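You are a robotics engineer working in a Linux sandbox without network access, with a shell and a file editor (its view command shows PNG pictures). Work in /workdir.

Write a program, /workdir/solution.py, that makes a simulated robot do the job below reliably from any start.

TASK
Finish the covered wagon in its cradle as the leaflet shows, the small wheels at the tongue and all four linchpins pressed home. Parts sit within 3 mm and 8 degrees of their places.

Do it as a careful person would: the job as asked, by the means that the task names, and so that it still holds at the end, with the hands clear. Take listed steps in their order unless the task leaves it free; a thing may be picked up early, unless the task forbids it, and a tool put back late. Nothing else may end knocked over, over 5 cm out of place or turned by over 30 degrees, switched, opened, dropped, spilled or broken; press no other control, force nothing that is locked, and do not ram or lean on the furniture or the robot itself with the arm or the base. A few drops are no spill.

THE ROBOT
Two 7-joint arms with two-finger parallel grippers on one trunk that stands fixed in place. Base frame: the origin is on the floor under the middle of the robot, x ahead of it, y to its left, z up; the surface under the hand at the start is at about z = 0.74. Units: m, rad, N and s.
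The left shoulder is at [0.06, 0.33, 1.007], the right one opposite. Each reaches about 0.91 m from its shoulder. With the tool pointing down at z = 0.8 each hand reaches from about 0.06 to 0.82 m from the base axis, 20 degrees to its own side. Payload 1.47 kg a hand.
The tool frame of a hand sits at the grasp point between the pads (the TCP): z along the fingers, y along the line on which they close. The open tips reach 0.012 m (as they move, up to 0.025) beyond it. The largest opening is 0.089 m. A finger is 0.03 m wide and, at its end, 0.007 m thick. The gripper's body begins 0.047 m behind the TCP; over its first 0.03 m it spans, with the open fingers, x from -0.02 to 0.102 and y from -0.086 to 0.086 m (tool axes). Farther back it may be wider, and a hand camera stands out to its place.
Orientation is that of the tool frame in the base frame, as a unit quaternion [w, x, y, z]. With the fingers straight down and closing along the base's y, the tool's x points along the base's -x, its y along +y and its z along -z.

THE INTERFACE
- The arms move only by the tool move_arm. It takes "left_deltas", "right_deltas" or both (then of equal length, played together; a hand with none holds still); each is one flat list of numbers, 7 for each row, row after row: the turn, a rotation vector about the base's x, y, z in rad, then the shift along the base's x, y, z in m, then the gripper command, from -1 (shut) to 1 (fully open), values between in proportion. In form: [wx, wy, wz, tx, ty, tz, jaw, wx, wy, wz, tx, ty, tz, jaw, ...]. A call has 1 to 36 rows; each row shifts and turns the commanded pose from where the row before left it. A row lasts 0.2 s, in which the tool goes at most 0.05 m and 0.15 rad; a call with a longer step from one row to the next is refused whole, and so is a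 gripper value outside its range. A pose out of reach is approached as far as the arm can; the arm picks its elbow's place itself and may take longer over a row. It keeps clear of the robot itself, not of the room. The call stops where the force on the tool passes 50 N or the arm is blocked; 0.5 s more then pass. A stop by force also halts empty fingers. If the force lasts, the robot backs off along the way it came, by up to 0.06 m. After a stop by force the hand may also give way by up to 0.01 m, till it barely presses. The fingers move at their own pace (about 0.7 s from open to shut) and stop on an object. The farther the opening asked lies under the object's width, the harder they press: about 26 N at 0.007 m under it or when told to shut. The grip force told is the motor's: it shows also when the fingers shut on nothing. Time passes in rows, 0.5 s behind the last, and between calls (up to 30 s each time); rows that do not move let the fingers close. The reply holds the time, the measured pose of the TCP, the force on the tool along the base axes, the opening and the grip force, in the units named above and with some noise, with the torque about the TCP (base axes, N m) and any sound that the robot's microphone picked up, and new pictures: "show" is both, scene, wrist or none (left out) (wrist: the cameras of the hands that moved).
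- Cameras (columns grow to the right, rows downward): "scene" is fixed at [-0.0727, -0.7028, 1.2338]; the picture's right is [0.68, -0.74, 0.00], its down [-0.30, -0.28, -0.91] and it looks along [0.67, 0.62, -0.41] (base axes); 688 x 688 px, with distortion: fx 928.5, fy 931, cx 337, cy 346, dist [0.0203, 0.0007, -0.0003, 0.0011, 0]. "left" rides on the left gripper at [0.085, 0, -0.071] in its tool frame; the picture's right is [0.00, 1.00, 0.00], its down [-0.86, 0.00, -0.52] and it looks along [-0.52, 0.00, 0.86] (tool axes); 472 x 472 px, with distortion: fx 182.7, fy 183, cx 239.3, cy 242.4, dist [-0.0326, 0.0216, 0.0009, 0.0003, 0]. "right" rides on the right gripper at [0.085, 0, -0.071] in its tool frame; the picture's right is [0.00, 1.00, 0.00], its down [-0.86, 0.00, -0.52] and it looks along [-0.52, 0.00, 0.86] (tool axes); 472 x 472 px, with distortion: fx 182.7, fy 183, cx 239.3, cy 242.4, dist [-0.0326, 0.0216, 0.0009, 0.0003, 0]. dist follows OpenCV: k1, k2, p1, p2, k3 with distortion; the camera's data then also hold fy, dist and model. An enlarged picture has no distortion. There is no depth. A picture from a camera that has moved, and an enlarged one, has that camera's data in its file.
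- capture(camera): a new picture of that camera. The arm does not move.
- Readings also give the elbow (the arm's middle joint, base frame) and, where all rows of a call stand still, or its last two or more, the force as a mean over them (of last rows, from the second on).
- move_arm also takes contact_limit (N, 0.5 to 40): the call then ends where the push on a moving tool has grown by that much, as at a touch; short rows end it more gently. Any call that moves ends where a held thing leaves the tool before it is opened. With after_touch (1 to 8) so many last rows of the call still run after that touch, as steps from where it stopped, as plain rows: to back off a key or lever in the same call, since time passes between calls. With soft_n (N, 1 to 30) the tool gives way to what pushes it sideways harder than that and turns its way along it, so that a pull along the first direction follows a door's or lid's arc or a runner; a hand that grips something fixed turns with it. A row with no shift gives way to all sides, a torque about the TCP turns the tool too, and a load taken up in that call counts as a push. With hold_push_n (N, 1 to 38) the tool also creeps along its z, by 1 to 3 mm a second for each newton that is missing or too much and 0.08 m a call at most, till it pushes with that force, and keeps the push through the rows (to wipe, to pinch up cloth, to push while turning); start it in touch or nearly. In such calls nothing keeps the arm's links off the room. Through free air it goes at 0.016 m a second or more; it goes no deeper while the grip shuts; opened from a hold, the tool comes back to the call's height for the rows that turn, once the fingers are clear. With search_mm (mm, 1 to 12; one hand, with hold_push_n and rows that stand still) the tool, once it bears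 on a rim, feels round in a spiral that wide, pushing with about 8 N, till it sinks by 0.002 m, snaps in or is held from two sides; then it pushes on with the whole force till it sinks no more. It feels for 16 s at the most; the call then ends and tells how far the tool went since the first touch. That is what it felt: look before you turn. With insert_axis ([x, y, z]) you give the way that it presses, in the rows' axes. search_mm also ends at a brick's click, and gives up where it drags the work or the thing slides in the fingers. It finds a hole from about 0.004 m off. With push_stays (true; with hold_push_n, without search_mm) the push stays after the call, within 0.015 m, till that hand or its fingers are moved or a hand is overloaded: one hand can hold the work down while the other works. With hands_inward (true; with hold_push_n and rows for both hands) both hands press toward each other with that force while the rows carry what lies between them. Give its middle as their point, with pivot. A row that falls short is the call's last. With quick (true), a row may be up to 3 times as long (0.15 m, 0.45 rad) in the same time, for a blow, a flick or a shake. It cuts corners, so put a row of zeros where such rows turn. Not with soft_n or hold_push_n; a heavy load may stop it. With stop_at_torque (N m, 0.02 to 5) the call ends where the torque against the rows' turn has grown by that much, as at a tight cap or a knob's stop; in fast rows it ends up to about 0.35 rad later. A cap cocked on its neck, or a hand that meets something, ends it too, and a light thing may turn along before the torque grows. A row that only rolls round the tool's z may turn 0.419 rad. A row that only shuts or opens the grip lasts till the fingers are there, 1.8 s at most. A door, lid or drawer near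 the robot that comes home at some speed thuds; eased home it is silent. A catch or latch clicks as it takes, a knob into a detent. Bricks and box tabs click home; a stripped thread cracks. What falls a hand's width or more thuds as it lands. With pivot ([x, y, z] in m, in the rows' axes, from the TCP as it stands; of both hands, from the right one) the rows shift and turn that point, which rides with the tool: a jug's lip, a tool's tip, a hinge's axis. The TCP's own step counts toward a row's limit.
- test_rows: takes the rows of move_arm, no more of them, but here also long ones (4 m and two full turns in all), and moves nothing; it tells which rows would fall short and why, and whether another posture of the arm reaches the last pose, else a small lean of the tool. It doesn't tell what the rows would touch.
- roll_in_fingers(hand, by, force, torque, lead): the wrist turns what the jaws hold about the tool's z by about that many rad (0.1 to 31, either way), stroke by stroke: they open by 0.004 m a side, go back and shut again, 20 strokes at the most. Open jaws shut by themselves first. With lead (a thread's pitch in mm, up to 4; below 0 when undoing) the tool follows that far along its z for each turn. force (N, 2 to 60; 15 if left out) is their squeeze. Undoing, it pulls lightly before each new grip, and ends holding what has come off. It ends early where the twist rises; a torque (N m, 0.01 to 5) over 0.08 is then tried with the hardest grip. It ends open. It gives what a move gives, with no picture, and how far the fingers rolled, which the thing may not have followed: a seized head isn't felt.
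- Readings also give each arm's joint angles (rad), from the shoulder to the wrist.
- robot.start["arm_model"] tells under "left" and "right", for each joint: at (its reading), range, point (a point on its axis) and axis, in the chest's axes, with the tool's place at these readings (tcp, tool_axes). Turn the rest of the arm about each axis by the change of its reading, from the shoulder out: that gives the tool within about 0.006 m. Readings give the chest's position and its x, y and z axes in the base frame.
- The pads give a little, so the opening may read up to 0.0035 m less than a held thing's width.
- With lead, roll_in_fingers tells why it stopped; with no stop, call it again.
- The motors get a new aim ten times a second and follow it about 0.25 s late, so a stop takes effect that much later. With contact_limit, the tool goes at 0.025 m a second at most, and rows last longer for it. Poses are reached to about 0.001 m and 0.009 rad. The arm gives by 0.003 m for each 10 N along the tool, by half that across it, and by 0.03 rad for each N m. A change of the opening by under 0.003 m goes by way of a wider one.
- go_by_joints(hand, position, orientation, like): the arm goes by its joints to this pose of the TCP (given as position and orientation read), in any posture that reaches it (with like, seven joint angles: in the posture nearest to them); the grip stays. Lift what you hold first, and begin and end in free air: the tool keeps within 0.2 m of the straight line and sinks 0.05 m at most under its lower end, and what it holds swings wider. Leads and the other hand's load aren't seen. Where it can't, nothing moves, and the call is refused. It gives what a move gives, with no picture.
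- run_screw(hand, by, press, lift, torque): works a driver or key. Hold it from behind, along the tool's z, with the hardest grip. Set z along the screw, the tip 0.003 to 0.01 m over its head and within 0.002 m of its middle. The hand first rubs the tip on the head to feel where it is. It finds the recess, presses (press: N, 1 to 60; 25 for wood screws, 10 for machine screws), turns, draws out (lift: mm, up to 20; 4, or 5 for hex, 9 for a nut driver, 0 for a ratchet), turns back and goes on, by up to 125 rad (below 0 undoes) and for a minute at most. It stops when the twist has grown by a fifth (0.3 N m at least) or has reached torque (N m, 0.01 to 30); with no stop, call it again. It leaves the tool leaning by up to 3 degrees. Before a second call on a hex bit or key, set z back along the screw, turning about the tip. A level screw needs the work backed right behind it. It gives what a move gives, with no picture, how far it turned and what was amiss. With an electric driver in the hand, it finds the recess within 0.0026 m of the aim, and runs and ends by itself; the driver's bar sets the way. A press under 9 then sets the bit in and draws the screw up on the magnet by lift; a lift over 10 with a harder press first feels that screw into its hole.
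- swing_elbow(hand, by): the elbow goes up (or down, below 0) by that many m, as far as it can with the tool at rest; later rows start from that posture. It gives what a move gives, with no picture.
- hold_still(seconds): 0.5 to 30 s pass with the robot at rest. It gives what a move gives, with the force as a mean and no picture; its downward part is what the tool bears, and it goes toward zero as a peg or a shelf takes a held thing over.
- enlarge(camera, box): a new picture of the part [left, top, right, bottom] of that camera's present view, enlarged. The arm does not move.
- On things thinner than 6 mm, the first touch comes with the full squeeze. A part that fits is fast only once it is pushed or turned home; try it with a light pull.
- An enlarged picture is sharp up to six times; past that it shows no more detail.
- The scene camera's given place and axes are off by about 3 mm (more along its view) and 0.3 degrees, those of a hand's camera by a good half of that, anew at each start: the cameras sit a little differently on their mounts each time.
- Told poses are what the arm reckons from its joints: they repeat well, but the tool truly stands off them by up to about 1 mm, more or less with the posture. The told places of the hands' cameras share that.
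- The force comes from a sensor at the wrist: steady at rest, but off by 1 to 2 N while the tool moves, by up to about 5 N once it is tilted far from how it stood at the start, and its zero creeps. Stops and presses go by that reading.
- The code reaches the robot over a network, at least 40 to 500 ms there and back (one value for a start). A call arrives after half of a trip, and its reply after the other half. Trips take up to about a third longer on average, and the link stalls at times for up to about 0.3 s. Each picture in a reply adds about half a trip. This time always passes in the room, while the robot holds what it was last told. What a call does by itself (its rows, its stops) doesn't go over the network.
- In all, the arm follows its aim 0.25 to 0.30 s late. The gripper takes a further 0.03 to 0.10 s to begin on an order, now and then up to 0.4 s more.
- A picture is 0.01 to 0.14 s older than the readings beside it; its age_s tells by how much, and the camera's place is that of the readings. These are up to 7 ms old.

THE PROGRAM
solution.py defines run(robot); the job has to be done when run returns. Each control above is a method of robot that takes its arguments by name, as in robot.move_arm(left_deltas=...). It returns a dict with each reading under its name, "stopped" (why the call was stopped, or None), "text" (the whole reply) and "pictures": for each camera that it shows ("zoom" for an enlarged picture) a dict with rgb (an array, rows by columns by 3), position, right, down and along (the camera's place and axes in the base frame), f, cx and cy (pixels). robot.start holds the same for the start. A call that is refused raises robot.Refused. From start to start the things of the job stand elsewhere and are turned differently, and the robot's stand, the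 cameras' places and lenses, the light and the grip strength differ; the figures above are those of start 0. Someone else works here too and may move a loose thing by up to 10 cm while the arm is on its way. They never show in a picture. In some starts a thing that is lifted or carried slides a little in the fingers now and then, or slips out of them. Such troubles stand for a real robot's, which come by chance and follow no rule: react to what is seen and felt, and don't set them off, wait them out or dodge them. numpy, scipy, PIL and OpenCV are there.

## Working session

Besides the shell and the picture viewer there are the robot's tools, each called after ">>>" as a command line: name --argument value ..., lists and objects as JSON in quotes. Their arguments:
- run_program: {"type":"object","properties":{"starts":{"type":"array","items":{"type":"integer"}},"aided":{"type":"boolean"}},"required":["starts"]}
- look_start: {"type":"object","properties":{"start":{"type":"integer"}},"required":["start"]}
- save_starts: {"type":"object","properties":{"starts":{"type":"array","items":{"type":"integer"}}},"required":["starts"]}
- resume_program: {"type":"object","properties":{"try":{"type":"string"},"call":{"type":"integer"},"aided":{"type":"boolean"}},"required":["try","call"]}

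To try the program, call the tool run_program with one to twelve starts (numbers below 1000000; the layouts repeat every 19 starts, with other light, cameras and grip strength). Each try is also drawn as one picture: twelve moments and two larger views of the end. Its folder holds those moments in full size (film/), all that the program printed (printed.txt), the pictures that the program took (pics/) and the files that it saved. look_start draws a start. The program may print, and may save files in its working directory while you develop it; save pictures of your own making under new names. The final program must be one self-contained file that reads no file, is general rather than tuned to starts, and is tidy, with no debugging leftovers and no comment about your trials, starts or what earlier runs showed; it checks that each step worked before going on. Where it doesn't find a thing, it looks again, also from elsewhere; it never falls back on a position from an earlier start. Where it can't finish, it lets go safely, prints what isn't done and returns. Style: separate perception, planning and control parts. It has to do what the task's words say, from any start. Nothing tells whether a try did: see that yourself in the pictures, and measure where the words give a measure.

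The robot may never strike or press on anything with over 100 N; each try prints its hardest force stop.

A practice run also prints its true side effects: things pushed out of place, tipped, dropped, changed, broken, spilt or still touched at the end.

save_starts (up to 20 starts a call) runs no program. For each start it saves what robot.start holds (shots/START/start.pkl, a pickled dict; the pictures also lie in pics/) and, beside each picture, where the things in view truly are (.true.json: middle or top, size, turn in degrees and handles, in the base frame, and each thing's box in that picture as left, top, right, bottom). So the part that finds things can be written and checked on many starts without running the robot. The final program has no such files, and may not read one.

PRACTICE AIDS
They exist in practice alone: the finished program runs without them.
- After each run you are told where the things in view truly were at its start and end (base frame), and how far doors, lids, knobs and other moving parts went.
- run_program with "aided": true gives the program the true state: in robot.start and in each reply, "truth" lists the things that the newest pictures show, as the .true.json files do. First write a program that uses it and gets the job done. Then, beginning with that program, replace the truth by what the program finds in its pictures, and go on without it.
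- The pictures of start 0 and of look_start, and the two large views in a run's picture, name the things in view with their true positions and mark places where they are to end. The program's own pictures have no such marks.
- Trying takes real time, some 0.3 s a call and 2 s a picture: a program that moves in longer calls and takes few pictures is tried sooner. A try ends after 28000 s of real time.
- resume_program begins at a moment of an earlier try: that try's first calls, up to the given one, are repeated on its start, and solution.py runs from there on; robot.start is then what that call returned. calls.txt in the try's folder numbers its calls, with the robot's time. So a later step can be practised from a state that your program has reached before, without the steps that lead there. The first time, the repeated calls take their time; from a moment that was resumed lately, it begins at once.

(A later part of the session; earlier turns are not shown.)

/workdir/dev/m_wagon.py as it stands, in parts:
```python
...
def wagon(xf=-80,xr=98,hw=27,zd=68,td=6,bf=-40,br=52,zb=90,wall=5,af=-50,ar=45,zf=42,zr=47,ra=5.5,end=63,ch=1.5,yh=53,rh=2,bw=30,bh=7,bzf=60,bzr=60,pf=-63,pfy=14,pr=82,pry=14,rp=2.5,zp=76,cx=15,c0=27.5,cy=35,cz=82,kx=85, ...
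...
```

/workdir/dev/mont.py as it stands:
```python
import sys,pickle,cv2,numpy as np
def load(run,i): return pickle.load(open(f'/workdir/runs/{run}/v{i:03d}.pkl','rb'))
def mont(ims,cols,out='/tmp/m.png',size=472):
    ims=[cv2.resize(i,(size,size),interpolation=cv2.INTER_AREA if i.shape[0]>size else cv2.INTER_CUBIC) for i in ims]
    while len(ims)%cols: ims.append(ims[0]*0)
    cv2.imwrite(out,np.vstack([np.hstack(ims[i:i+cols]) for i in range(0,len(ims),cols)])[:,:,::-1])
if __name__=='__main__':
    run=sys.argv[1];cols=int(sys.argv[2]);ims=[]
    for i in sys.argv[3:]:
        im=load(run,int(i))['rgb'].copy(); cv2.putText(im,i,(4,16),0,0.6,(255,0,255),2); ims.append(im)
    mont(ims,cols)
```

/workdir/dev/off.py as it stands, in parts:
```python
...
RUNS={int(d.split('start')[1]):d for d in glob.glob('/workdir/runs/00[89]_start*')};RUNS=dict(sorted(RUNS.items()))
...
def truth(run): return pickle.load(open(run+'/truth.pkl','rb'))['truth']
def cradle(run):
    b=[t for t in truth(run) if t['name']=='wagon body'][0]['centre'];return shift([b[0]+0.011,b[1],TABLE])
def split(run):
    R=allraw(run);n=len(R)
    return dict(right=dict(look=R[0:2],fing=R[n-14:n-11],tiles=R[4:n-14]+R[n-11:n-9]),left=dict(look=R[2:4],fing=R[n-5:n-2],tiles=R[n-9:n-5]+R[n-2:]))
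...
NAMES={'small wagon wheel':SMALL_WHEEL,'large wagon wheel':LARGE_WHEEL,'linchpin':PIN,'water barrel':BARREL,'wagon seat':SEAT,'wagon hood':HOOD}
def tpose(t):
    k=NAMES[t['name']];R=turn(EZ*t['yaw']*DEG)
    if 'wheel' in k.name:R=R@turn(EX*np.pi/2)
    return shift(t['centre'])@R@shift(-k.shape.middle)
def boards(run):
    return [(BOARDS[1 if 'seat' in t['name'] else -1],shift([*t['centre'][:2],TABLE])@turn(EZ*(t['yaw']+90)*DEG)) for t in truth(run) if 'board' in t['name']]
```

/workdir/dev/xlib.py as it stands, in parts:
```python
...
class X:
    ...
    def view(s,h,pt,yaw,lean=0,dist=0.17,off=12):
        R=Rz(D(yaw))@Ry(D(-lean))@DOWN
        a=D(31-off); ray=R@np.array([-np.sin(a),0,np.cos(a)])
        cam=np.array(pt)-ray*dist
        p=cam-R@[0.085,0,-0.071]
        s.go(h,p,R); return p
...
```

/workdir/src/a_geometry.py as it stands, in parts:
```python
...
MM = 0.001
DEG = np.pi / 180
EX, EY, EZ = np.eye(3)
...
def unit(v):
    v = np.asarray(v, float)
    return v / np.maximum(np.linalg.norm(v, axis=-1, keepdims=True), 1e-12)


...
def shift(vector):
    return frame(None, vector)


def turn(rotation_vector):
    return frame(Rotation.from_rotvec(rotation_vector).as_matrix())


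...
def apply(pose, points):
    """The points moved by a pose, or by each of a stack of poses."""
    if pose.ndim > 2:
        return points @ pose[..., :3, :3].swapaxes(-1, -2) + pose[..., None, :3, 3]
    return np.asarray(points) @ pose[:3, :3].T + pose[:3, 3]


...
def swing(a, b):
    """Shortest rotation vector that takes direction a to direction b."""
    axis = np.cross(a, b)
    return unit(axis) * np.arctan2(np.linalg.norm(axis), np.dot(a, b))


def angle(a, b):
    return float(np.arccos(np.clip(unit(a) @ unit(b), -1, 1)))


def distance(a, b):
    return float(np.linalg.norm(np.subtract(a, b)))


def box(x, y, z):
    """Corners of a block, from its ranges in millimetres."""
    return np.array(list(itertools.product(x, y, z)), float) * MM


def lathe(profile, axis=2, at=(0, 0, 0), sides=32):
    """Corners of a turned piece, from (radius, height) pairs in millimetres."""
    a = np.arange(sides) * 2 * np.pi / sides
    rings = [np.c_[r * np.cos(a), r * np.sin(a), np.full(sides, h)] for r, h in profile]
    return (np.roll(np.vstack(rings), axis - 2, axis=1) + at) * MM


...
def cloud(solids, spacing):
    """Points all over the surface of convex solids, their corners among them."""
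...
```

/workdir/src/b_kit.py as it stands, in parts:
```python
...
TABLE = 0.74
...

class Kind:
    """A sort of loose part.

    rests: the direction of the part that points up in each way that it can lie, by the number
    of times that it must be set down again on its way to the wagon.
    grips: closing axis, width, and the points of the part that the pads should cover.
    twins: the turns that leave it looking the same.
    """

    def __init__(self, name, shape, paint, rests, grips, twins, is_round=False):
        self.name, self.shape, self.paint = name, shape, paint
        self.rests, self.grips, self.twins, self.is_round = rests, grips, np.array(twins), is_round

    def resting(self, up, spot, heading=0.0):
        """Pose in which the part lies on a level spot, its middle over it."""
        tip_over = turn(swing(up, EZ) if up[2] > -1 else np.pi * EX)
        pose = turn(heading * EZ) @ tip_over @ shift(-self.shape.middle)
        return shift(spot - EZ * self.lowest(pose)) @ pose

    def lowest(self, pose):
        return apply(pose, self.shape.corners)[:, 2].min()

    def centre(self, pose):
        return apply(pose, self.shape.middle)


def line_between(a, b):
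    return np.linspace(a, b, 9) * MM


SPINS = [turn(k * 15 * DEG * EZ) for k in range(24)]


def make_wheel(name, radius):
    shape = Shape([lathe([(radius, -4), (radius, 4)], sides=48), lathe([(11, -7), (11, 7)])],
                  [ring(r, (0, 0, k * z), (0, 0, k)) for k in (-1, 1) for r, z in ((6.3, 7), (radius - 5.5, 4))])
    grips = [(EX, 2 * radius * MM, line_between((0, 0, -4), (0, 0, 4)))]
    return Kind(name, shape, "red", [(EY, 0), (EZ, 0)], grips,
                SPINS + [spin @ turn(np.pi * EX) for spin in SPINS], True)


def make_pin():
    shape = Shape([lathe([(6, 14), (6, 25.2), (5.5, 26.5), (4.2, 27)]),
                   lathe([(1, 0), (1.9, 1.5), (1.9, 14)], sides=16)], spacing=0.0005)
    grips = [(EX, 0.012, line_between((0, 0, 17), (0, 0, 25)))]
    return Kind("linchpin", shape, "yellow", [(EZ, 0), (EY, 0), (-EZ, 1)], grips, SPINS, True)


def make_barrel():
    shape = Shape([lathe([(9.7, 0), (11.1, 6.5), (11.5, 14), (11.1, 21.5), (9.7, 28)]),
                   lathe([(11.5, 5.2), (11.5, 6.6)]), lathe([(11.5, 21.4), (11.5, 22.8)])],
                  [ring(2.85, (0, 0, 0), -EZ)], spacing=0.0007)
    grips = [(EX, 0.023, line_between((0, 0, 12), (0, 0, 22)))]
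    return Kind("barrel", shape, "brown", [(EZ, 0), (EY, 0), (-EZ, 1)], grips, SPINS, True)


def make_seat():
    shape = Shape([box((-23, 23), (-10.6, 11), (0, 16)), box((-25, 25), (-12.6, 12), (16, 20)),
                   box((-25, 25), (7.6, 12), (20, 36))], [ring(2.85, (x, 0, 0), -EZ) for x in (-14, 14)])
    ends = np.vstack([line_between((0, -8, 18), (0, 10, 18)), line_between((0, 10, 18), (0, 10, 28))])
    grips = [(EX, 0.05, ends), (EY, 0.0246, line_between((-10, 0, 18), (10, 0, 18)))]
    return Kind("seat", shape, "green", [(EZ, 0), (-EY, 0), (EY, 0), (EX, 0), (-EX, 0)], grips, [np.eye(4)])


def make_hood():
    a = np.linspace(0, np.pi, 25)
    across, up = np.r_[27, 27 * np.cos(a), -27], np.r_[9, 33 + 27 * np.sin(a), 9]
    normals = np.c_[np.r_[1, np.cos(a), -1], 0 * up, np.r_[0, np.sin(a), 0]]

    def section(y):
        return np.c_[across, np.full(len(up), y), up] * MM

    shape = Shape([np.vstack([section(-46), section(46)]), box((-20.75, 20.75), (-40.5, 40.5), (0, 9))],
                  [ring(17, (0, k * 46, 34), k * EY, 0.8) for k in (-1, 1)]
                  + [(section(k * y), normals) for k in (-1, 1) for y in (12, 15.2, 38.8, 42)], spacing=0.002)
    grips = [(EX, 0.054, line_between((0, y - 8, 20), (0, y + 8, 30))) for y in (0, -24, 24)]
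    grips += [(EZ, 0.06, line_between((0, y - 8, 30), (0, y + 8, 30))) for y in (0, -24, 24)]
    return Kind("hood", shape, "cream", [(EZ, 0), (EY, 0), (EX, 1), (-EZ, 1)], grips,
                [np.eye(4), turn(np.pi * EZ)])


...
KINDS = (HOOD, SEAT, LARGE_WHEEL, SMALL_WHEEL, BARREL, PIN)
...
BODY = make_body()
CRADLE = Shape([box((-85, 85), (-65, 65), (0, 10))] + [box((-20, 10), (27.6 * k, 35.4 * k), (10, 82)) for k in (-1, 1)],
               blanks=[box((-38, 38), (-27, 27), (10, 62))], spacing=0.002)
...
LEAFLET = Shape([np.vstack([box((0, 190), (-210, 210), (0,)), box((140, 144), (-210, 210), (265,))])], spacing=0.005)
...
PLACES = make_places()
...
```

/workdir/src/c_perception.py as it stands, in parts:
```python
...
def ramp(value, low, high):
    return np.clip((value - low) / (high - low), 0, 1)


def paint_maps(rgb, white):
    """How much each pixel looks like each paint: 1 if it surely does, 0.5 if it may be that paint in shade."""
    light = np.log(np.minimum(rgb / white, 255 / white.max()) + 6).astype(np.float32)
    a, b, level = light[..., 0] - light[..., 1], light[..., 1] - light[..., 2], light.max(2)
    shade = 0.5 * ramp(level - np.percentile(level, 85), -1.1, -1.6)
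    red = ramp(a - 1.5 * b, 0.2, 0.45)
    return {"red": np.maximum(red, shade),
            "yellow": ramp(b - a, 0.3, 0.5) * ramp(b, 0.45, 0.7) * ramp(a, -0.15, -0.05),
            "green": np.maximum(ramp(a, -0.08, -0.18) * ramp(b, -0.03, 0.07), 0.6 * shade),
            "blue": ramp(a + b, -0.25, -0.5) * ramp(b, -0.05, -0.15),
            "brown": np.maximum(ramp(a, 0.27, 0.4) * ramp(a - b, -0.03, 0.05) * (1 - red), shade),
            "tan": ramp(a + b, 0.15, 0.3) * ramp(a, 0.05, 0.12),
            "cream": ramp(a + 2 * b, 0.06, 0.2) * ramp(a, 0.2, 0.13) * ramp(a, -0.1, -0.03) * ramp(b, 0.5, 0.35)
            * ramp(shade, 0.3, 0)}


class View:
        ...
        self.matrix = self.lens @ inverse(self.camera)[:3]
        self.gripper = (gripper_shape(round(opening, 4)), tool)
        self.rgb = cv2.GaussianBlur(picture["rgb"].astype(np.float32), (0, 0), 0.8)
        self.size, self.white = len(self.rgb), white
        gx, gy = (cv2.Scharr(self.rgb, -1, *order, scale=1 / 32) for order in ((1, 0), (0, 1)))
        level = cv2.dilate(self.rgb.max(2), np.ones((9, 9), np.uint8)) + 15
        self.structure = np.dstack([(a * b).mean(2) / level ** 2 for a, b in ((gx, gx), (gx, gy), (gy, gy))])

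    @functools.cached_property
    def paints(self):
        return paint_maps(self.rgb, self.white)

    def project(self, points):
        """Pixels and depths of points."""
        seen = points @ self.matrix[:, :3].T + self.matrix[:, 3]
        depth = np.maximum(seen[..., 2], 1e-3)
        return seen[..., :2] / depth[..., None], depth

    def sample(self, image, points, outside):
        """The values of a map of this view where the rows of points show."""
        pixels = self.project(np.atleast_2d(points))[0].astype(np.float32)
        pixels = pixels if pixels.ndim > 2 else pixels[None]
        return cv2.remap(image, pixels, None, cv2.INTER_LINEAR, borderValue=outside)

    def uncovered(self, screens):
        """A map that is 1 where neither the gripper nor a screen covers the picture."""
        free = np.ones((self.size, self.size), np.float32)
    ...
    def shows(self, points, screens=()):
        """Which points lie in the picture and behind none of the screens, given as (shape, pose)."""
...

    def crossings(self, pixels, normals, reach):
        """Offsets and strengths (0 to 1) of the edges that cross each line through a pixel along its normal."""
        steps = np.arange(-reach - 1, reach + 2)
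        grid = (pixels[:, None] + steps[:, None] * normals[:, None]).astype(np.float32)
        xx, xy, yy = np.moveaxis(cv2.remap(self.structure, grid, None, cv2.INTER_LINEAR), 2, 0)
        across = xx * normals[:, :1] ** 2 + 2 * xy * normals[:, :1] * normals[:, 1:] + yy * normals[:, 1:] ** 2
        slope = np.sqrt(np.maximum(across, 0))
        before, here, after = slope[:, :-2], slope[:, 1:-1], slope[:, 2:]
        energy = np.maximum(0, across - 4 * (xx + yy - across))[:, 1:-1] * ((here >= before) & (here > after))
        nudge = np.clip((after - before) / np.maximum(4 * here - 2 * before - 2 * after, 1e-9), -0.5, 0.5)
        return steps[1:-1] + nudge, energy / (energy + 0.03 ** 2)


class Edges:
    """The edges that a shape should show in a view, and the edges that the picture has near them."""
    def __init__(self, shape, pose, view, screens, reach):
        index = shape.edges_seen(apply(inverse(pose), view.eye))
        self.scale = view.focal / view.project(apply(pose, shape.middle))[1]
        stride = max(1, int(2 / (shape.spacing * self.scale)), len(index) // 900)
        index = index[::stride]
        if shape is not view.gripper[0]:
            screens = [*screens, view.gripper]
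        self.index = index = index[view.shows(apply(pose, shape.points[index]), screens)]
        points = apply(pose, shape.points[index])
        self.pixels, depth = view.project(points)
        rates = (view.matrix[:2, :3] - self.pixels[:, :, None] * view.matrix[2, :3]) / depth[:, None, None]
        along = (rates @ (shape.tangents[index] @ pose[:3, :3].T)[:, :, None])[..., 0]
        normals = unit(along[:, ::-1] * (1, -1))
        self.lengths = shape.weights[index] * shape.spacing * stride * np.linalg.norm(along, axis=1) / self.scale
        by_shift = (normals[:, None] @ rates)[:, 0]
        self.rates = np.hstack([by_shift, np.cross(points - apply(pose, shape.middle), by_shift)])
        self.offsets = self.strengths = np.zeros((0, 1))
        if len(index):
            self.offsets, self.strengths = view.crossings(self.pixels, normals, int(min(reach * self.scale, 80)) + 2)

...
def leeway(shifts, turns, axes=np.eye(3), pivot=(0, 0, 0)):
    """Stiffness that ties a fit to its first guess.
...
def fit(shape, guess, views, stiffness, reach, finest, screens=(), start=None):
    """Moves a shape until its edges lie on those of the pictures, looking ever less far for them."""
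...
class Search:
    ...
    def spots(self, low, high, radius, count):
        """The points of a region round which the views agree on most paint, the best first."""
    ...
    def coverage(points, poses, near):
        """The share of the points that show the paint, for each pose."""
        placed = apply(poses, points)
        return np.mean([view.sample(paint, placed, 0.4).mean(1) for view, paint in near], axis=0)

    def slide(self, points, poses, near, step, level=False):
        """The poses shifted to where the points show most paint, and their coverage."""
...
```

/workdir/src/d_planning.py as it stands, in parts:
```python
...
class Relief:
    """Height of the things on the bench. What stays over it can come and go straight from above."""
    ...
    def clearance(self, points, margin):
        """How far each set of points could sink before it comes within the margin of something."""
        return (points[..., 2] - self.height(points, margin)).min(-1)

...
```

```bash
cd /workdir; python3 - <<'E'
p='src/b_kit.py';s=open(p).read()
old=s[s.index('class Kind:'):s.index('    def lowest(self')]
new='''class Kind:
    """A sort of loose part.

    painted: points just inside it that show its paint from any side.
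    rests: the direction of the part that points up in each way that it can lie, by the number
    of times that it must be set down again on its way to the wagon.
    grips: closing axis, width, and the points of the part that the pads should cover.
    twins: the turns that leave it looking the same.
    """

    def __init__(self, name, shape, paint, painted, rests, grips, twins, is_round=False):
        self.name, self.shape, self.paint, self.painted = name, shape, paint, painted
        self.rests, self.grips, self.twins, self.is_round = rests, grips, np.array(twins), is_round
        self.points = cloud(shape.solids, 0.003)

    def resting(self, up, spot, heading=0.0):
        """Pose in which the part lies on a level spot, its middle over it."""
        tip_over = turn(swing(up, EZ) if up[2] > -1 else np.pi * EX)
        pose = turn(heading * EZ) @ tip_over @ shift(-self.shape.middle)
        return shift(spot - EZ * self.lowest(pose)) @ pose

    def twist(self, a, b):
        """The angle by which two poses of the part look turned against each other."""
        traces = np.einsum("ij,nji->n", b[:3, :3].T @ a[:3, :3], self.twins[:, :3, :3])
        return float(np.arccos(np.clip((traces.max() - 1) / 2, -1, 1)))

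    def attitudes(self, step):
        """The poses in which it can lie with its middle at the origin, turned step by step."""
        poses = []
        for (up, _), heading in itertools.product(self.rests, np.arange(0, 2 * np.pi - 0.01, step)):
            pose = self.resting(up, np.zeros(3), heading)
            if all(self.twist(pose, other) > 0.6 * step for other in poses):
                poses.append(shift(-self.centre(pose)) @ pose)
        return np.array(poses)

'''
s=s.replace(old,new)
s=s.replace('''    return Kind(name, shape, "red", [(EY, 0)''','''    painted = lathe([(r, k * z) for r, z in ((radius - 7, 3), (9, 6)) for k in (-1, 1)], sides=16)
    return Kind(name, shape, "red", painted, [(EY, 0)''')
s=s.replace('''    return Kind("linchpin", shape, "yellow", [''','''    painted = lathe([(5, 15), (5, 20), (4.5, 26), (0.5, 8)], sides=10)
    return Kind("linchpin", shape, "yellow", painted, [''')
s=s.replace('''    return Kind("barrel", shape, "brown", [''','''    painted = lathe([(8.5, 1), (10, 14), (8.5, 27)], sides=12)
    return Kind("barrel", shape, "brown", painted, [''')
s=s.replace('''    return Kind("seat", shape, "green", [(EZ, 0), (-EY, 0), (EY, 0), (EX, 0), (-EX, 0)], grips, [np.eye(4)])''','''    painted = np.vstack([box(np.linspace(-22, 22, 5), (-9.5, 10), (1, 10)),
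                         box(np.linspace(-24, 24, 5), (-11.5, 0, 11), (18,)),
                         box(np.linspace(-24, 24, 5), (10,), (27, 35))])
    rests = [(up, 0) for up in (EZ, -EY, EY, EX, -EX)]
    return Kind("seat", shape, "green", painted, rests, grips, [np.eye(4)])''')
s=s.replace('''    return Kind("hood", shape, "cream", [(EZ, 0), (EY, 0), (EX, 1), (-EZ, 1)], grips,
                [np.eye(4), turn(np.pi * EZ)])''','''    painted = np.vstack([section(y)[::2] for y in np.linspace(-46, 46, 5)]) * 0.94 + 2 * MM * EZ
    return Kind("hood", shape, "cream", painted, [(EZ, 0), (EY, 0), (EX, 1), (-EZ, 1)], grips,
                [np.eye(4), turn(np.pi * EZ)])''')
open(p,'w').write(s)
p='src/c_perception.py';s=open(p).read()
s+='''

class PartSearch(Search):
    """Looks for the loose parts of one kind. The ground is the relief of all that they may lie on."""

    def __init__(self, kind, views, ground, screens, covers):
        super().__init__(kind.paint, views, screens, covers)
        self.kind, self.ground = kind, ground

    def merit(self, found, near):
        """How well a fit explains edges and paint; a part can neither hover nor sink into the bench."""
        points = apply(found.pose, self.kind.points)
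        amiss = max(self.ground.clearance(points, 0.003), TABLE - points[:, 2].min())
        paint = self.coverage(self.kind.painted, found.pose[None], near).item()
        return np.sqrt(found.support * paint) * min(1, found.length / 0.05) - 0.3 * ramp(amiss, 0.003, 0.012)

    def examine(self, spot):
        """The best fit of the part near a spot, and its merit."""
        kind, near = self.kind, self.near(spot)
        if not near:
            return None, 0
        views = sorted((view for view, _ in near), key=lambda view: distance(view.eye, spot) / view.focal)[:5]
        near = [pair for pair in near if pair[0] in views]
        poses, scores = self.slide(kind.painted, shift(spot) @ kind.attitudes(15 * DEG), near, kind.shape.radius / 6)
        guesses = []
        for pose in poses[np.argsort(-scores)]:
            if len(guesses) < 8 and all(kind.twist(pose, other) > 25 * DEG for other in guesses):
                guesses.append(pose)
        fits = [fit(kind.shape, pose, views, leeway(4, 8), kind.shape.radius / 10, 0.0007, self.screens)
                for pose in guesses]
        return max(((found, self.merit(found, near)) for found in fits), key=lambda pair: pair[1])

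    def all(self, low, high, count):
        """Pairs of a pose and its merit, for the likeliest spots of a region."""
        results = [self.examine(spot) for spot in self.spots(low, high, self.kind.shape.radius, count)]
        return [(found.pose, merit) for found, merit in results if found]
'''
open(p,'w').write(s)
E
cd dev; cat > t_parts.py <<'E'
from off import *
from multiprocessing import Pool
def go(s):
    run=RUNS[s];V=views(run);C=cradle(run);t0=time.time();o=''
    vs=[v for h in V for v in V[h]['tiles']]
    t=[t for t in truth(run) if 'leaflet' in t['name']][0];L=shift([*t['centre'][:2],TABLE])@turn(EZ*(t['yaw']+90)*DEG)@shift([-0.0965,0,0])
    scen=[(BODY,C),(CRADLE,C)]+boards(run);ground=Relief(C,scen)
    for k in KINDS:
        T=[t for t in truth(run) if NAMES.get(t['name']) is k];n=sum(p.kind is k for p in PLACES)
        S=PartSearch(k,vs,ground,scen,[(LEAFLET,L)])
        R=S.all(C[:3,3]+(-.25,-.56,0.006),C[:3,3]+(.3,.56,.1),(4 if 'wheel' in k.name else n)+2)
        good=[];bad=[]
        for P,m in R:
            c=k.centre(P);d=[distance(c,t['centre']) for t in T] or [1];j=np.argmin(d)
            if d[j]<0.015:
                tilt=angle(P[:3,2],EZ)/DEG;e=abs(tilt-T[j]['tilt'])
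                if 'wheel' in k.name:e=k.twist(P,tpose(T[j]))/DEG if 0 else min(angle(P[:3,2],q*tpose(T[j])[:3,2]) for q in(1,-1))/DEG
                elif not k.is_round and T[j]['tilt']==0:e=k.twist(P,tpose(T[j]))/DEG
                good.append(f'{m:.2f}'+(f'(d{d[j]*1e3:.0f},a{e:.0f})' if d[j]>.003 or e>6 else ''))
            else: bad.append(m)
        o+=f' {k.name[:2].upper()} '+' '.join(good)+('!MISS' if len(good)<n else '')+f' /{max(bad,default=0):.2f}'
    return f'{s} {time.time()-t0:.0f}s'+o
if __name__=='__main__':
    cv2.setNumThreads(1)
    for o in Pool(2).imap(go,[int(a) for a in sys.argv[1:]] or list(RUNS)): print(o,flush=True)
E
OMP_NUM_THREADS=1 OPENBLAS_NUM_THREADS=1 python3 t_parts.py
```

```text
0 9s HO 0.70 /0.06 SE 0.67(d4,a5) /0.02 LA 0.54 0.49 /0.42 SM 0.51 0.53 /0.38 BA 0.76!MISS /0.30 LI 0.72 0.64 0.58 0.62 /0.12
1 6s HO !MISS /0.36 SE 0.68 /-0.04 LA 0.51 0.45(d14,a9) /0.44 SM 0.52!MISS /0.42 BA 0.31(d2,a85) 0.42(d4,a80) /0.11 LI 0.50(d12,a172) 0.70(d1,a7) 0.57 0.54 /0.06
3 9s HO 0.63 /0.42 SE 0.16(d15,a92) /0.20 LA 0.55!MISS /0.46 SM 0.55 0.17(d5,a69) /0.44 BA 0.60 0.67 /0.33 LI 0.73 0.65(d2,a6) 0.52 0.50(d3,a6) /0.34
4 9s HO 0.64 /0.22 SE 0.12(d7,a53) 0.45(d13,a71) /-0.06 LA 0.28(d6,a21)!MISS /0.47 SM 0.47 0.53(d4,a2) /0.38 BA 0.55 0.69 /0.29 LI 0.64 0.68(d2,a11) 0.56 0.56(d3,a7) /0.42
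5 8s HO 0.61(d3,a0) /0.25 SE 0.51(d5,a93) /0.41 LA 0.54 0.46 /0.45 SM 0.53 0.43 /0.46 BA 0.53 0.66 /0.24 LI 0.60 0.51 0.58 0.51 /0.32
6 9s HO 0.43(d4,a70) /0.28 SE 0.73 /0.23 LA 0.56 0.50 /0.48 SM 0.58 0.48 /0.41 BA 0.41(d4,a2) 0.67 /0.00 LI 0.72 0.63(d2,a12) 0.56 0.56 /0.10
7 9s HO 0.55(d1,a94) /0.09 SE 0.70 /0.12 LA 0.55 0.25(d10,a18) /0.44 SM 0.54 0.44(d4,a2) /0.43 BA 0.63 0.70(d3,a1) /0.32 LI 0.74 0.47(d3,a10) 0.48(d3,a2) 0.66 /-0.00
8 8s HO 0.41(d8,a73) /0.17 SE 0.66 /0.13 LA 0.50 0.50 /0.43 SM 0.48 0.51 /0.38 BA 0.65!MISS /0.00 LI 0.51(d3,a3) 0.58 0.49(d5,a2) 0.57 /0.06
9 8s HO 0.39(d7,a177) /0.26 SE !MISS /0.37 LA 0.57 0.50 /0.43 SM 0.54 0.49 /0.46 BA 0.72!MISS /0.29 LI 0.60(d3,a7) 0.56 0.68(d2,a8) 0.55(d4,a1) /0.35
10 9s HO 0.51(d2,a96) /0.26 SE 0.60 0.23(d14,a11) /0.06 LA 0.35(d6,a18) 0.50 /0.41 SM 0.47 0.47 /0.40 BA 0.62 0.72 /0.24 LI 0.74 0.68 0.61 0.57 /0.10
11 9s HO 0.45(d6,a86) /0.16 SE 0.58 /0.04 LA 0.32(d4,a19)!MISS /0.36 SM 0.46(d3,a2) 0.45 /0.36 BA 0.52(d4,a0)!MISS /0.31 LI 0.56(d2,a6) 0.64(d2,a7) 0.73(d3,a4) 0.60(d4,a8) /0.31
12 9s HO 0.68(d4,a1) /0.41 SE 0.73 0.34(d13,a117) 0.47(d3,a94) /0.00 LA 0.30(d4,a17) 0.30(d5,a19) /0.42 SM 0.47 0.44 /0.39 BA 0.65 0.67 /0.29 LI 0.69 0.41 0.63 0.61(d3,a6) 0.29(d14,a178) /-0.00
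13 10s HO 0.43(d9,a62) /0.21 SE 0.72 /0.22 LA 0.29(d6,a17) 0.48 /0.42 SM 0.45 0.44(d4,a6) /0.36 BA 0.31(d5,a72) 0.36(d10,a23) /0.32 LI 0.56 0.62(d4,a18) 0.63 0.47 /0.13
16 10s HO 0.37(d13,a78) /0.25 SE 0.73 0.27(d12,a92) /0.24 LA 0.49(d6,a1) 0.51 /0.42 SM 0.47(d3,a1) 0.49 /0.41 BA 0.70 0.57(d6,a2) /0.29 LI 0.62 0.72 0.52 0.53(d3,a8) /0.47
17 9s HO 0.12(d11,a159) /0.18 SE 0.75 /0.52 LA 0.54!MISS /0.45 SM 0.53 0.45 /0.42 BA 0.63 0.69 /0.28 LI 0.61 0.63 0.57 0.52 /0.07
```

```bash
cd /workdir/dev; cat > t_paint.py <<'E'
from off import *
ims=[]
for a in sys.argv[1:]:
    s,h,i,p=a.split(',');v=views(RUNS[int(s)])[{'r':'right','l':'left'}[h]]['tiles'][int(i)]
    ims+=[v.rgb.astype('u1'),cv2.cvtColor((v.paints[p]*255).astype('u1'),cv2.COLOR_GRAY2RGB)]
mont(ims,4,size=400)
E
python3 t_paint.py 1,r,0,cream 17,r,4,cream 13,r,0,cream 0,l,1,brown 13,r,2,brown 4,r,2,red
```

```text
(no output)
```

View /tmp/m.png

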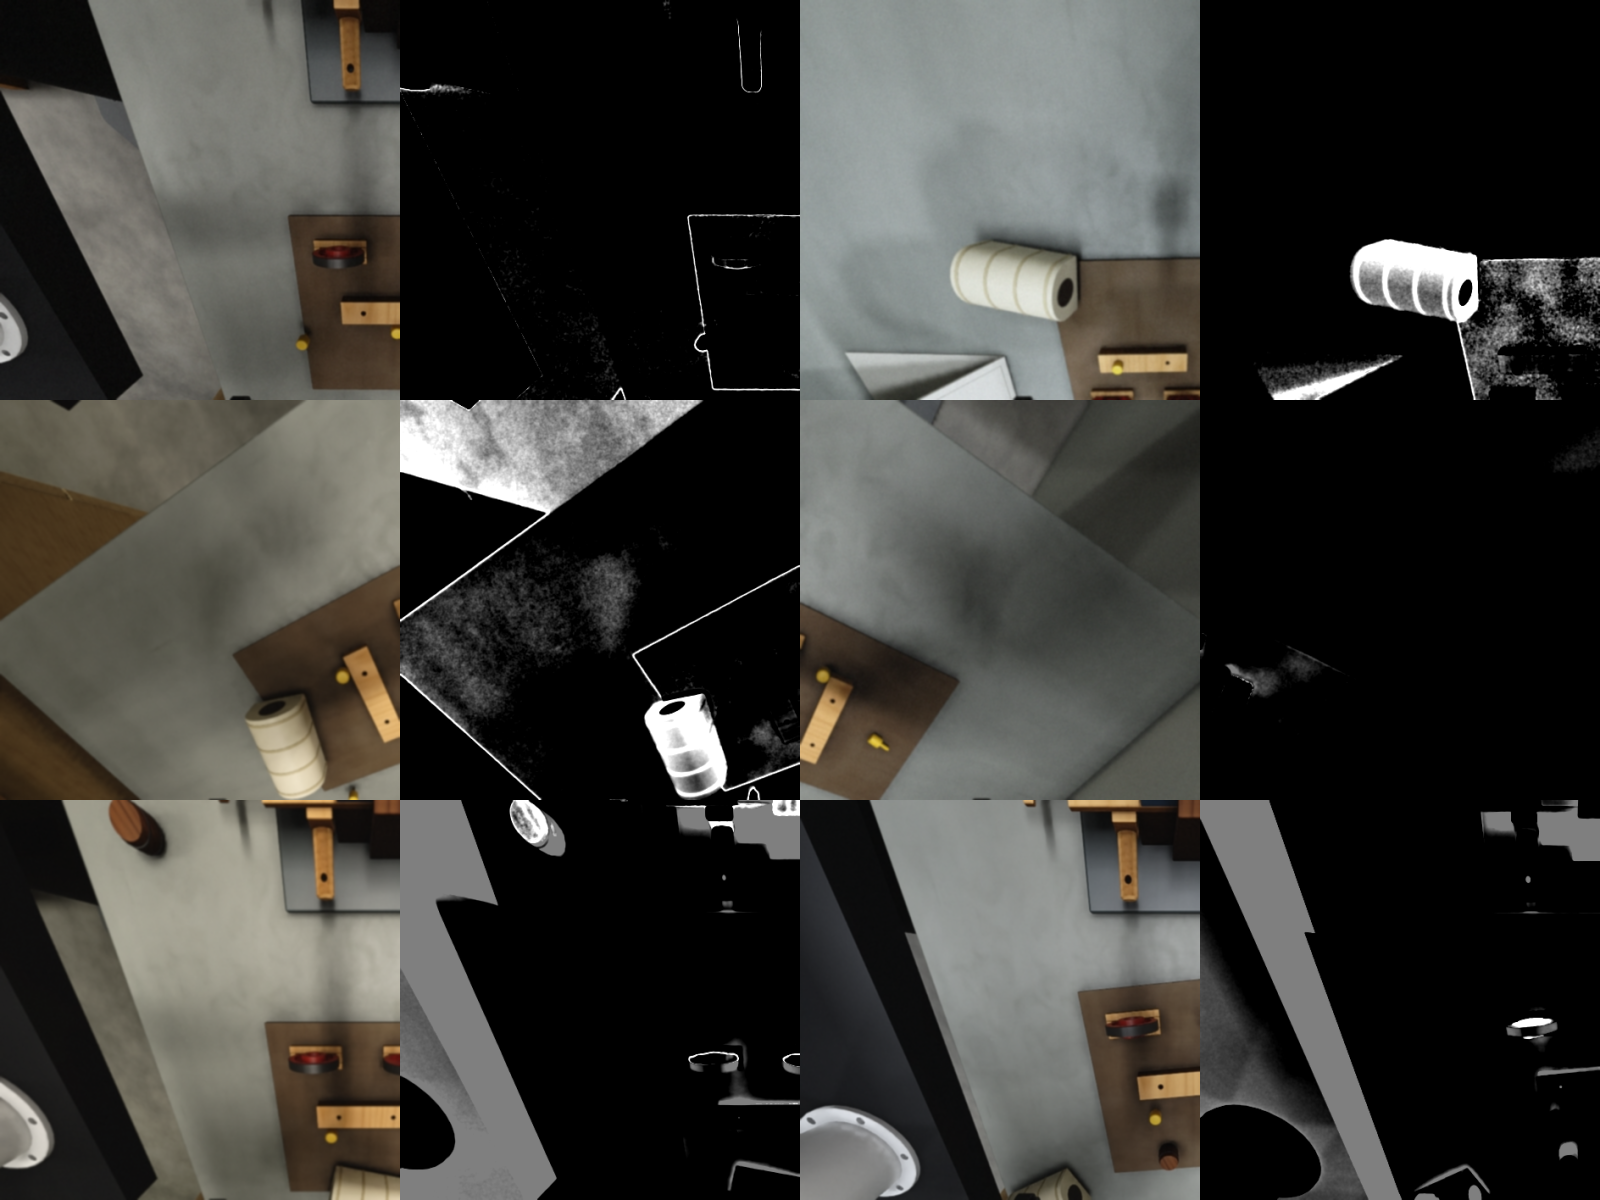

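```bash
cd /workdir; python3 - <<'E'
p='src/c_perception.py';s=open(p).read()
s=s.replace('''        normals = unit(along[:, ::-1] * (1, -1))
''','''        self.normals = normals = unit(along[:, ::-1] * (1, -1))
''')
s=s.replace('''        if len(index):
            self.offsets''','''        if len(index) and reach:
            self.offsets''')
s=s.replace('''"cream": ramp(a + 2 * b, 0.06, 0.2) * ramp(a, 0.2, 0.13)''','''"cream": ramp(a + 2 * b, 0.05, 0.14) * ramp(a, 0.17, 0.12)''')
old=s[s.index('    def examine(self, spot):'):s.index('    def all(self, low')]
new='''    def guesses(self, spot, near):
        """The likeliest poses round a spot: every attitude is tried at every shift, against edges and paint."""
        kind = self.kind
        poses = shift(spot) @ kind.attitudes
        moves = np.array(list(itertools.product(np.linspace(-0.7, 0.7, 21), repeat=3))) * kind.shape.radius
        scores, weights = np.zeros((len(poses), len(moves))), np.full((len(poses), 1), 0.1)
        for view, paint in near:
            patch = Patch(view, paint, spot, kind.shape.radius)
            offsets = patch.offsets(moves)
            for k, pose in enumerate(poses):
                edges = Edges(kind.shape, pose, view, self.screens, 0)
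                weight = edges.lengths.sum() / kind.shape.radius
                table = patch.edge_scores(edges) + 0.5 * patch.paint_scores(apply(pose, kind.painted))
                scores[k] += weight * cv2.remap(table, offsets, None, cv2.INTER_LINEAR)[0]
                weights[k] += weight
        lowest = apply(poses, kind.shape.corners)[..., 2].min(1, keepdims=True) + moves[:, 2]
        scores = scores / weights - 0.5 * ramp(TABLE - lowest, 0.003, 0.012)
        poses[:, :3, 3] += moves[scores.argmax(1)]
        return poses[np.argsort(-scores.max(1))[:6]]

    def examine(self, spot):
        """The best fit of the part near a spot, and its merit."""
        near = sorted(self.near(spot), key=lambda pair: distance(pair[0].eye, spot) / pair[0].focal)[:5]
        if not near:
            return None, 0
        shape, views = self.kind.shape, [view for view, _ in near]
        fits = [fit(shape, pose, views, leeway(4, 10), shape.radius / 12, 0.001, self.screens)
                for pose in self.guesses(spot, near)]
        return max(((found, self.merit(found, near)) for found in fits), key=lambda pair: pair[1])

'''
s=s.replace(old,new)
s=s.replace('''class PartSearch(Search):''','''class Patch:
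    """A small copy of a view's paint and edges round a spot, on which a shape is tried at all shifts at once."""

    RADIUS, REACH, HALF, DIRECTIONS = 24, 28, 64, 12

    def __init__(self, view, paint, spot, radius):
        self.view, self.spot = view, spot
        self.centre, depth = view.project(spot)
        self.zoom = self.RADIUS * depth / (radius * view.focal)
        warp = np.c_[self.zoom * np.eye(2), self.HALF - self.zoom * self.centre]
        size = (2 * self.HALF + 1,) * 2
        spread = np.ones((int(1 / self.zoom) | 1,) * 2, np.uint8)
        layers = []
        for direction in np.arange(self.DIRECTIONS) * np.pi / self.DIRECTIONS:
            strength = cv2.dilate(view.edge_strength(direction), spread)
            strength = cv2.dilate(cv2.warpAffine(strength, warp, size, borderValue=0.25), np.ones((3, 3), np.uint8))
            layers.append(cv2.GaussianBlur(strength, (0, 0), 1))
        layers.append(cv2.warpAffine(paint, warp, size, borderValue=0.4))
        self.windows = np.lib.stride_tricks.sliding_window_view(np.array(layers), (2 * self.REACH + 1,) * 2, (1, 2))

    def offsets(self, moves):
        """Where these shifts of a shape lie in a table of scores."""
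        return (self.zoom * (self.view.project(self.spot + moves)[0] - self.centre) + self.REACH)[None].astype("f")

    def _scores(self, layers, pixels, weights):
        corner = np.round(self.zoom * (pixels - self.centre)).astype(int) + self.HALF - self.REACH
        x, y = corner.clip(0, self.windows.shape[1] - 1).T
        return np.tensordot((weights / max(weights.sum(), 1e-9)).astype("f"), self.windows[layers, y, x], 1)

    def edge_scores(self, edges):
        layers = np.round(np.arctan2(*edges.normals.T[::-1]) / np.pi * self.DIRECTIONS).astype(int) % self.DIRECTIONS
        return self._scores(layers, edges.pixels, edges.lengths)

    def paint_scores(self, points):
        return self._scores(-1, self.view.project(points)[0], np.ones(len(points)))


class PartSearch(Search):''')
s=s.replace('''    def crossings(self, pixels''','''    def edge_strength(self, direction):
        """A map (0 to 1) of the edges whose normal has this direction."""
        c, s = np.cos(direction), np.sin(direction)
        across = self.structure @ np.float32([c * c, 2 * c * s, s * s])
        energy = np.maximum(0, across - 8 * (self.structure[..., 0] + self.structure[..., 2] - across))
        return (energy / (energy + 0.03 ** 2)) ** 2

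    def crossings(self, pixels''')
open(p,'w').write(s)
p='src/b_kit.py';s=open(p).read()
old=s[s.index('    def attitudes(self, step):'):s.index('    def lowest(self')]
new='''    @functools.cached_property
    def attitudes(self):
        """The poses in which it can lie with its middle at the origin, turned in small steps."""
        poses = []
        for (up, _), heading in itertools.product(self.rests, np.arange(0, 360, 15) * DEG):
            pose = self.resting(up, np.zeros(3), heading)
            if all(self.twist(pose, other) > 9 * DEG for other in poses):
                poses.append(shift(-self.centre(pose)) @ pose)
        return np.array(poses)

'''
s=s.replace(old,new)
open(p,'w').write(s)
E
cd dev; export OMP_NUM_THREADS=1 OPENBLAS_NUM_THREADS=1; python3 t_parts.py
```

```text
0 13s HO 0.76 /0.50 SE 0.71(d4,a4) /0.13 LA 0.56 0.50 0.34(d14,a12) /0.47 SM 0.53 0.56 /0.44 BA 0.78!MISS /0.33 LI 0.76 0.66 0.60(d4,a20) 0.63 /0.09
1 9s HO 0.77 /0.36 SE 0.70 /0.15 LA 0.55 0.54 0.53(d12,a6) /0.47 SM 0.54!MISS /0.44 BA 0.43(d5,a3) 0.60(d5,a1) /0.15 LI 0.53(d3,a12) 0.71 0.58(d1,a7) 0.52 /0.10
3 11s HO 0.66 /0.30 SE 0.78 0.64(d7,a98) /0.08 LA 0.57 0.54(d5,a1) /0.44 SM 0.57 0.42(d14,a7) 0.54(d5,a2) 0.31(d14,a7) /0.44 BA 0.64 0.69 /0.35 LI 0.75 0.67(d2,a6) 0.58 0.51 /0.38
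4 13s HO 0.66 /0.46 SE 0.65 0.65 /-0.03 LA 0.50 0.56(d4,a0) /0.47 SM 0.49 0.56(d4,a2) 0.34(d11,a4) /0.48 BA 0.56(d9,a3) 0.71 /0.32 LI 0.64 0.68(d2,a8) 0.57(d1,a7) 0.56(d3,a7) /0.45
5 11s HO 0.79(d4,a0) 0.66 /0.30 SE 0.73(d4,a1) 0.71(d5,a1) /0.28 LA 0.57 0.48 /0.47 SM 0.55 0.45 /0.48 BA 0.57(d3,a2) 0.68(d5,a3) /0.22 LI 0.62(d2,a7) 0.52 0.61 0.53 /0.34
6 13s HO 0.77 0.82 /0.20 SE 0.74 0.79 /0.15 LA 0.58 0.52 0.43(d10,a4) /0.50 SM 0.60 0.50 /0.47 BA 0.50 0.69 /0.00 LI 0.75 0.69(d2,a7) 0.58 0.58 /0.12
7 14s HO 0.59(d0,a7) /0.25 SE 0.74 0.21(d13,a179) /0.15 LA 0.56 0.52(d3,a1) /0.44 SM 0.55 0.46(d3,a3) /0.47 BA 0.64 0.72(d4,a2) /0.35 LI 0.74 0.52(d3,a10) 0.55 0.70 /0.15
8 11s HO 0.52(d3,a5) /0.22 SE 0.70 /0.23 LA 0.53 0.51 0.38(d13,a6) /0.46 SM 0.50 0.54 /0.45 BA 0.68!MISS /0.20 LI 0.50(d2,a12) 0.58 0.52(d3,a4) 0.58 /0.05
9 11s HO 0.54(d4,a1) /0.42 SE 0.63 /0.38 LA 0.59 0.52 /0.44 SM 0.56 0.51 /0.49 BA 0.74!MISS /0.32 LI 0.65 0.58 0.68(d2,a7) 0.56(d4,a2) 0.31(d14,a4) /0.06
10 14s HO 0.61 /0.29 SE 0.46(d9,a8) 0.63 /0.05 LA 0.52 0.52 0.32(d14,a6) /0.44 SM 0.50 0.49 0.36(d11,a5) /0.44 BA 0.66 0.75 /0.37 LI 0.74 0.68 0.63 0.57 /0.08
11 14s HO 0.57(d3,a1) /0.40 SE 0.64 /0.16 LA 0.48 0.54 /0.39 SM 0.47(d3,a2) 0.47 /0.46 BA 0.55(d4,a1)!MISS /0.33 LI 0.58(d2,a6) 0.66(d2,a7) 0.74 0.62(d3,a2) /0.39
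12 12s HO 0.71(d4,a1) /0.36 SE 0.75 0.79 0.76 /0.00 LA 0.46 0.50 /0.45 SM 0.49 0.46 /0.40 BA 0.66 0.69 /0.30 LI 0.70 0.44(d12,a178) 0.64 0.62(d3,a3) 0.59(d2,a7) /0.00
13 15s HO 0.58 /0.29 SE 0.74 0.74 /0.04 LA 0.47(d3,a2) 0.50 /0.43 SM 0.48 0.46(d3,a6) 0.35(d12,a11) 0.37(d10,a12) /0.39 BA 0.59 0.40(d14,a6) /0.33 LI 0.56 0.62(d3,a12) 0.65 0.47 /0.06
16 15s HO 0.56(d6,a7) 0.66(d6,a60) /0.25 SE 0.75 0.77 /0.13 LA 0.51(d5,a1) 0.52 /0.44 SM 0.49(d3,a1) 0.51 /0.45 BA 0.71 0.70(d4,a2) /0.35 LI 0.65 0.74 0.52 0.55(d3,a3) /0.43
17 13s HO 0.53 0.31(d15,a68) /0.33 SE 0.79 /0.46 LA 0.56 0.51 0.31(d14,a8) /0.46 SM 0.54 0.48 0.35(d14,a9) /0.45 BA 0.66 0.71 /0.32 LI 0.60 0.64 0.60 0.51 /0.11
```

```bash
cd /workdir/dev; cat > t_cov.py <<'E'
from off import *
ims=[]
for s,name in ((0,'barrel'),(8,'barrel'),(9,'barrel'),(11,'barrel'),(1,'small'),(13,'barrel'),(4,'barrel'),(12,'linch')):
    run=RUNS[s];V=views(run);C=cradle(run);vs=[v for h in V for v in V[h]['tiles']]
    for t in truth(run):
        if name in t['name']:
            c=np.array(t['centre']);n=[v for v in vs if v.shows(c[None],[v.gripper,(BODY,C)])[0]]
            print(s,name,(c-C[:3,3])*1000,len(n),end=' | ')
            if name=='barrel':
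              for v in n[:3]:
                p=v.project(c)[0];ims.append(cv2.getRectSubPix(v.rgb,(80,80),tuple(p)).astype('u1'));ims.append(cv2.cvtColor((cv2.getRectSubPix(v.paints['brown'],(80,80),tuple(p))*255).astype('u1'),cv2.COLOR_GRAY2RGB))
    print()
mont(ims,12,size=120)
E
python3 t_cov.py
```

```text
0 barrel [37. 98. 14.] 2 | 0 barrel [-123. -136.   14.] 2 | 
8 barrel [-100.  395.   14.] 2 | 8 barrel [ -20. -121.   14.] 4 | 
9 barrel [-165.   36.   14.] 1 | 9 barrel [-195.  -24.   14.] 1 | 
11 barrel [-193.  -17.   14.] 1 | 11 barrel [ -82. -226.   23.] 4 | 
1 small [-66. 146.  32.] 2 | 1 small [ -68. -175.   32.] 2 | 
13 barrel [ 50. 268.  23.] 4 | 13 barrel [-179.  -21.   14.] 1 | 
4 barrel [57. 99. 14.] 2 | 4 barrel [ -19. -286.   23.] 6 | 
12 linch [-91. 279.  22.] 3 | 12 linch [ 74. 295.  22.] 4 | 12 linch [-164. -202.   13.] 4 | 12 linch [   8. -233.   25.] 6 | 
```

View /tmp/m.png

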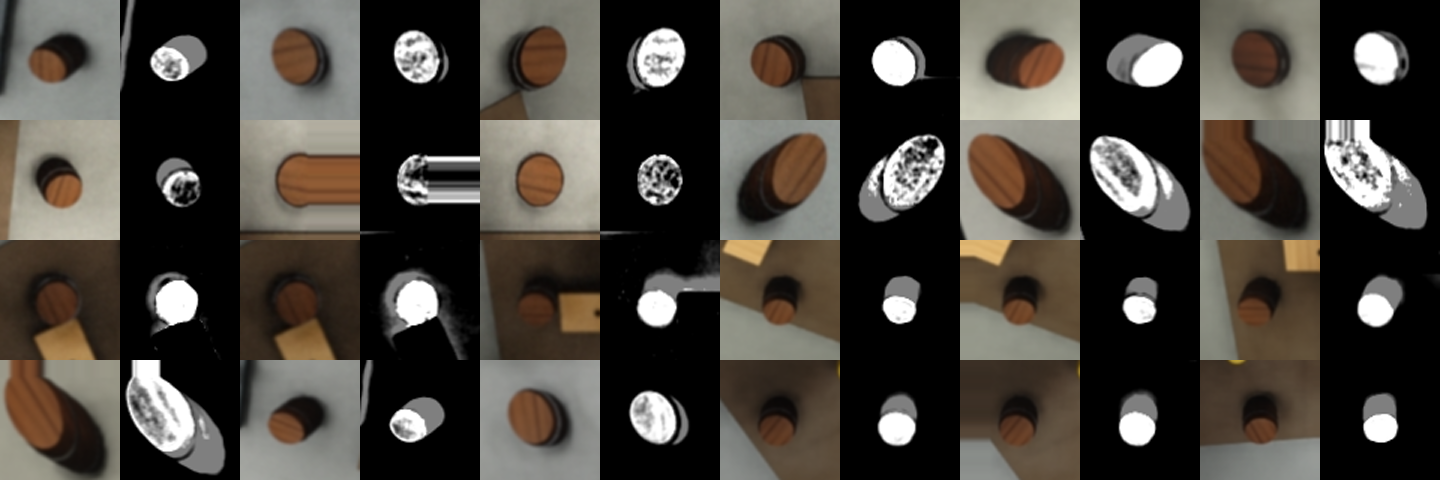

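```bash
cd /workdir; python3 - <<'E'
import json,glob
for s in (0,6,10,11,13,3,4):
    seen=set()
    for f in glob.glob(f'shots/{s}/pics/*.true.json'):
        for t in json.load(open(f))['things']:
            if t.get('tilt',0)>3 and 'wheel' not in t['name'] and t['name'] not in seen and ('wagon' in t['name'] or 'linch' in t['name']): seen.add(t['name']);print(s,t['name'],t['centre'],t['tilt'],t['foot_top_z'])
E
sed -n 1,60p dev/e5.py | cut -c1-220; ls runs/006_start0 runs/007_start0 | head -30; head -c 1500 runs/006_start0/printed.txt
```

```text
0 linchpin [0.557, 0.275, 0.755] 90 [0.748, 0.762]
6 linchpin [0.481, 0.315, 0.755] 90 [0.747, 0.763]
10 wagon seat [0.447, 0.347, 0.765] 18 [0.739, 0.791]
10 linchpin [0.498, 0.306, 0.755] 90 [0.748, 0.762]
11 linchpin [0.478, -0.24, 0.755] 90 [0.747, 0.763]
13 linchpin [0.5, 0.125, 0.762] 180 [0.749, 0.776]
3 wagon hood [0.288, -0.348, 0.767] 90 [0.74, 0.794]
4 wagon seat [0.3, 0.311, 0.753] 86 [0.739, 0.766]
def run(robot):
    x=X(robot);h='right'
    joints(x,'left',[0.3,0.3,1.1],Rz(D(60))@DOWN,D(-15))
    R=Rz(D(90))@DOWN;P=np.array([0.5,-0.12,0.9])
    joints(x,h,P,R)
    cmd=np.zeros(3)
    def e(): p,Q=x.pose(h);return np.r_[(p-P-cmd)*1000,np.degrees(Rot.from_matrix(Q@R.T).as_rotvec())].round(2)
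    print('after joints',e())
    for i in range(3): x.by(h,[0,0,0],1);print('zero',e())
    for i in range(2): x.up(robot.hold_still(seconds=1));print('hold',e())
    for ax in(0,2):
        for d in[0.25]*5+[-0.25]*5:
            v=np.eye(3)[ax]*d/1000;cmd+=v;x.by(h,v,1);print('step',ax,d,e())
    for v in([10,0,0],[-10,0,0],[0,10,0],[0,-10,0],[0,0,10],[0,0,-10],[0,0,40],[0,0,-40]):
        v=np.array(v)/1000;cmd+=v;x.by(h,v,2);a=e();x.up(robot.hold_still(seconds=0.5));print(v,a,e())
    for v in([0,0,10],[0,0,-10],[0,0,10],[0,0,-10]):
        v=np.array(v)/1000;cmd+=v;x.by(h,v,5,still=3);print('slow',v,e())
    for v in([0,0,10],[0,0,-10],[0,0,10],[0,0,-10]):
        v=np.array(v)/1000;cmd+=v;x.by(h,v,2,contact_limit=5);print('cl',v,e())
    x.go(h,[0.45,-0.15,0.95],R)
    for w in(0.0889,0.05,0.012,0):
        x.grip(h,w);x.snap(h,'w');x.zoom(h,x.pose(h)[0]+[0,0,-0.01],0.07 if w<0.02 else 0.13);x.say(h)
    x.grip(h,0.03)
    x.go(h,[0.45,-0.2,0.93],Rz(D(-270-42))@Ry(0)@DOWN) 
    x.zoom('scene',x.pose(h)[0]+[0,0,0.06],0.25)
    x.go(h,[0.45,-0.2,0.93],Rz(D(-227))@DOWN) 
    x.zoom('scene',x.pose(h)[0]+[0,0,0.06],0.25)
runs/006_start0:
calls.txt
film
film.png
pics
printed.txt
solution.py
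v000.pkl
v001.pkl
v002.pkl
v003.pkl
v004.pkl
v005.pkl
v006.pkl
v007.pkl
v008.pkl
v009.pkl
v010.pkl
v011.pkl
v012.pkl
v013.pkl
v014.pkl

runs/007_start0:
calls.txt
film
film.png
pics
printed.txt
solution.py
grip [ -67.  -186.4   47.3] F [0.2, 0.0, 0.1] T [-0.01, 0.04, 0.0] w 0.0455 25.3 None []
lift [ -67.3 -186.4   78.1] F [0.1, -0.1, -0.1] T [0.02, 0.03, 0.0] w 0.0455 25.7 None []
pic 0 held 646.2
pic 1 before 557.4
rest [-49.7 -85.7  60.5] F [0.3, 0.0, 0.1] T [0.01, 0.05, 0.01] w 0.0455 25.5 None []
in [-49.9 -80.6  60.4] F [0.1, -0.1, 0.0] T [0.01, 0.02, 0.01] w 0.0455 25.9 None []
in [-49.7 -76.2  60.7] F [0.3, -0.1, 0.0] T [0.02, 0.05, 0.01] w 0.0455 25.9 None []
in [-49.8 -71.6  60.6] F [0.2, 0.0, 0.0] T [-0.01, 0.02, 0.01] w 0.0455 25.5 None []
in [-49.9 -66.6  60.7] F [0.1, -0.3, -0.3] T [0.04, 0.02, 0.0] w 0.0455 26.0 None []
in [-50.1 -61.6  60.5] F [0.2, -0.1, 0.0] T [0.02, 0.03, 0.0] w 0.0455 25.8 None []
in [-49.7 -56.9  60.6] F [0.1, -0.1, -0.1] T [0.02, 0.02, 0.0] w 0.0455 25.8 None []
in [-49.5 -52.6  60.4] F [0.1, -0.3, -0.4] T [0.04, 0.01, 0.01] w 0.0455 26.0 None []
in [-50.1 -49.   60.7] F [-0.4, -2.9, 0.7] T [0.04, -0.01, -0.03] w 0.0455 26.0 None []
pic 2 on 498.6
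   TRUTH small wagon wheel [-50. -38.  45.] 1.0 90
open [-52.7 -48.7  59.8] F [-6.4, -4.1, 1.9] T [0.1, -0.14, -0.03] w 0.0504 0.0 None []
   TRUTH small wagon wheel [-50. -38.  44.] 0.0 90
   TRUTH wagon body [-11.   0.  63.] -90.0 0
grip [  22.1 -186.8   51.2] F [0.1, 0.0, 0.4] T [0.0, 0.03, 0.01] w 0.0552 25.7 None []
lift [  22.1 -186.8   81.7] F [0.0, 0.1, 0.0] T [-0.01, 0.0, 0.01] w 0.0552 25.1 None []
pic 3 held 643.1
pic 4 before 551.6
rest [ 45.1 -84.7  64.6] F [0.2, 0.0, -0.1] T [0.0, 0
```

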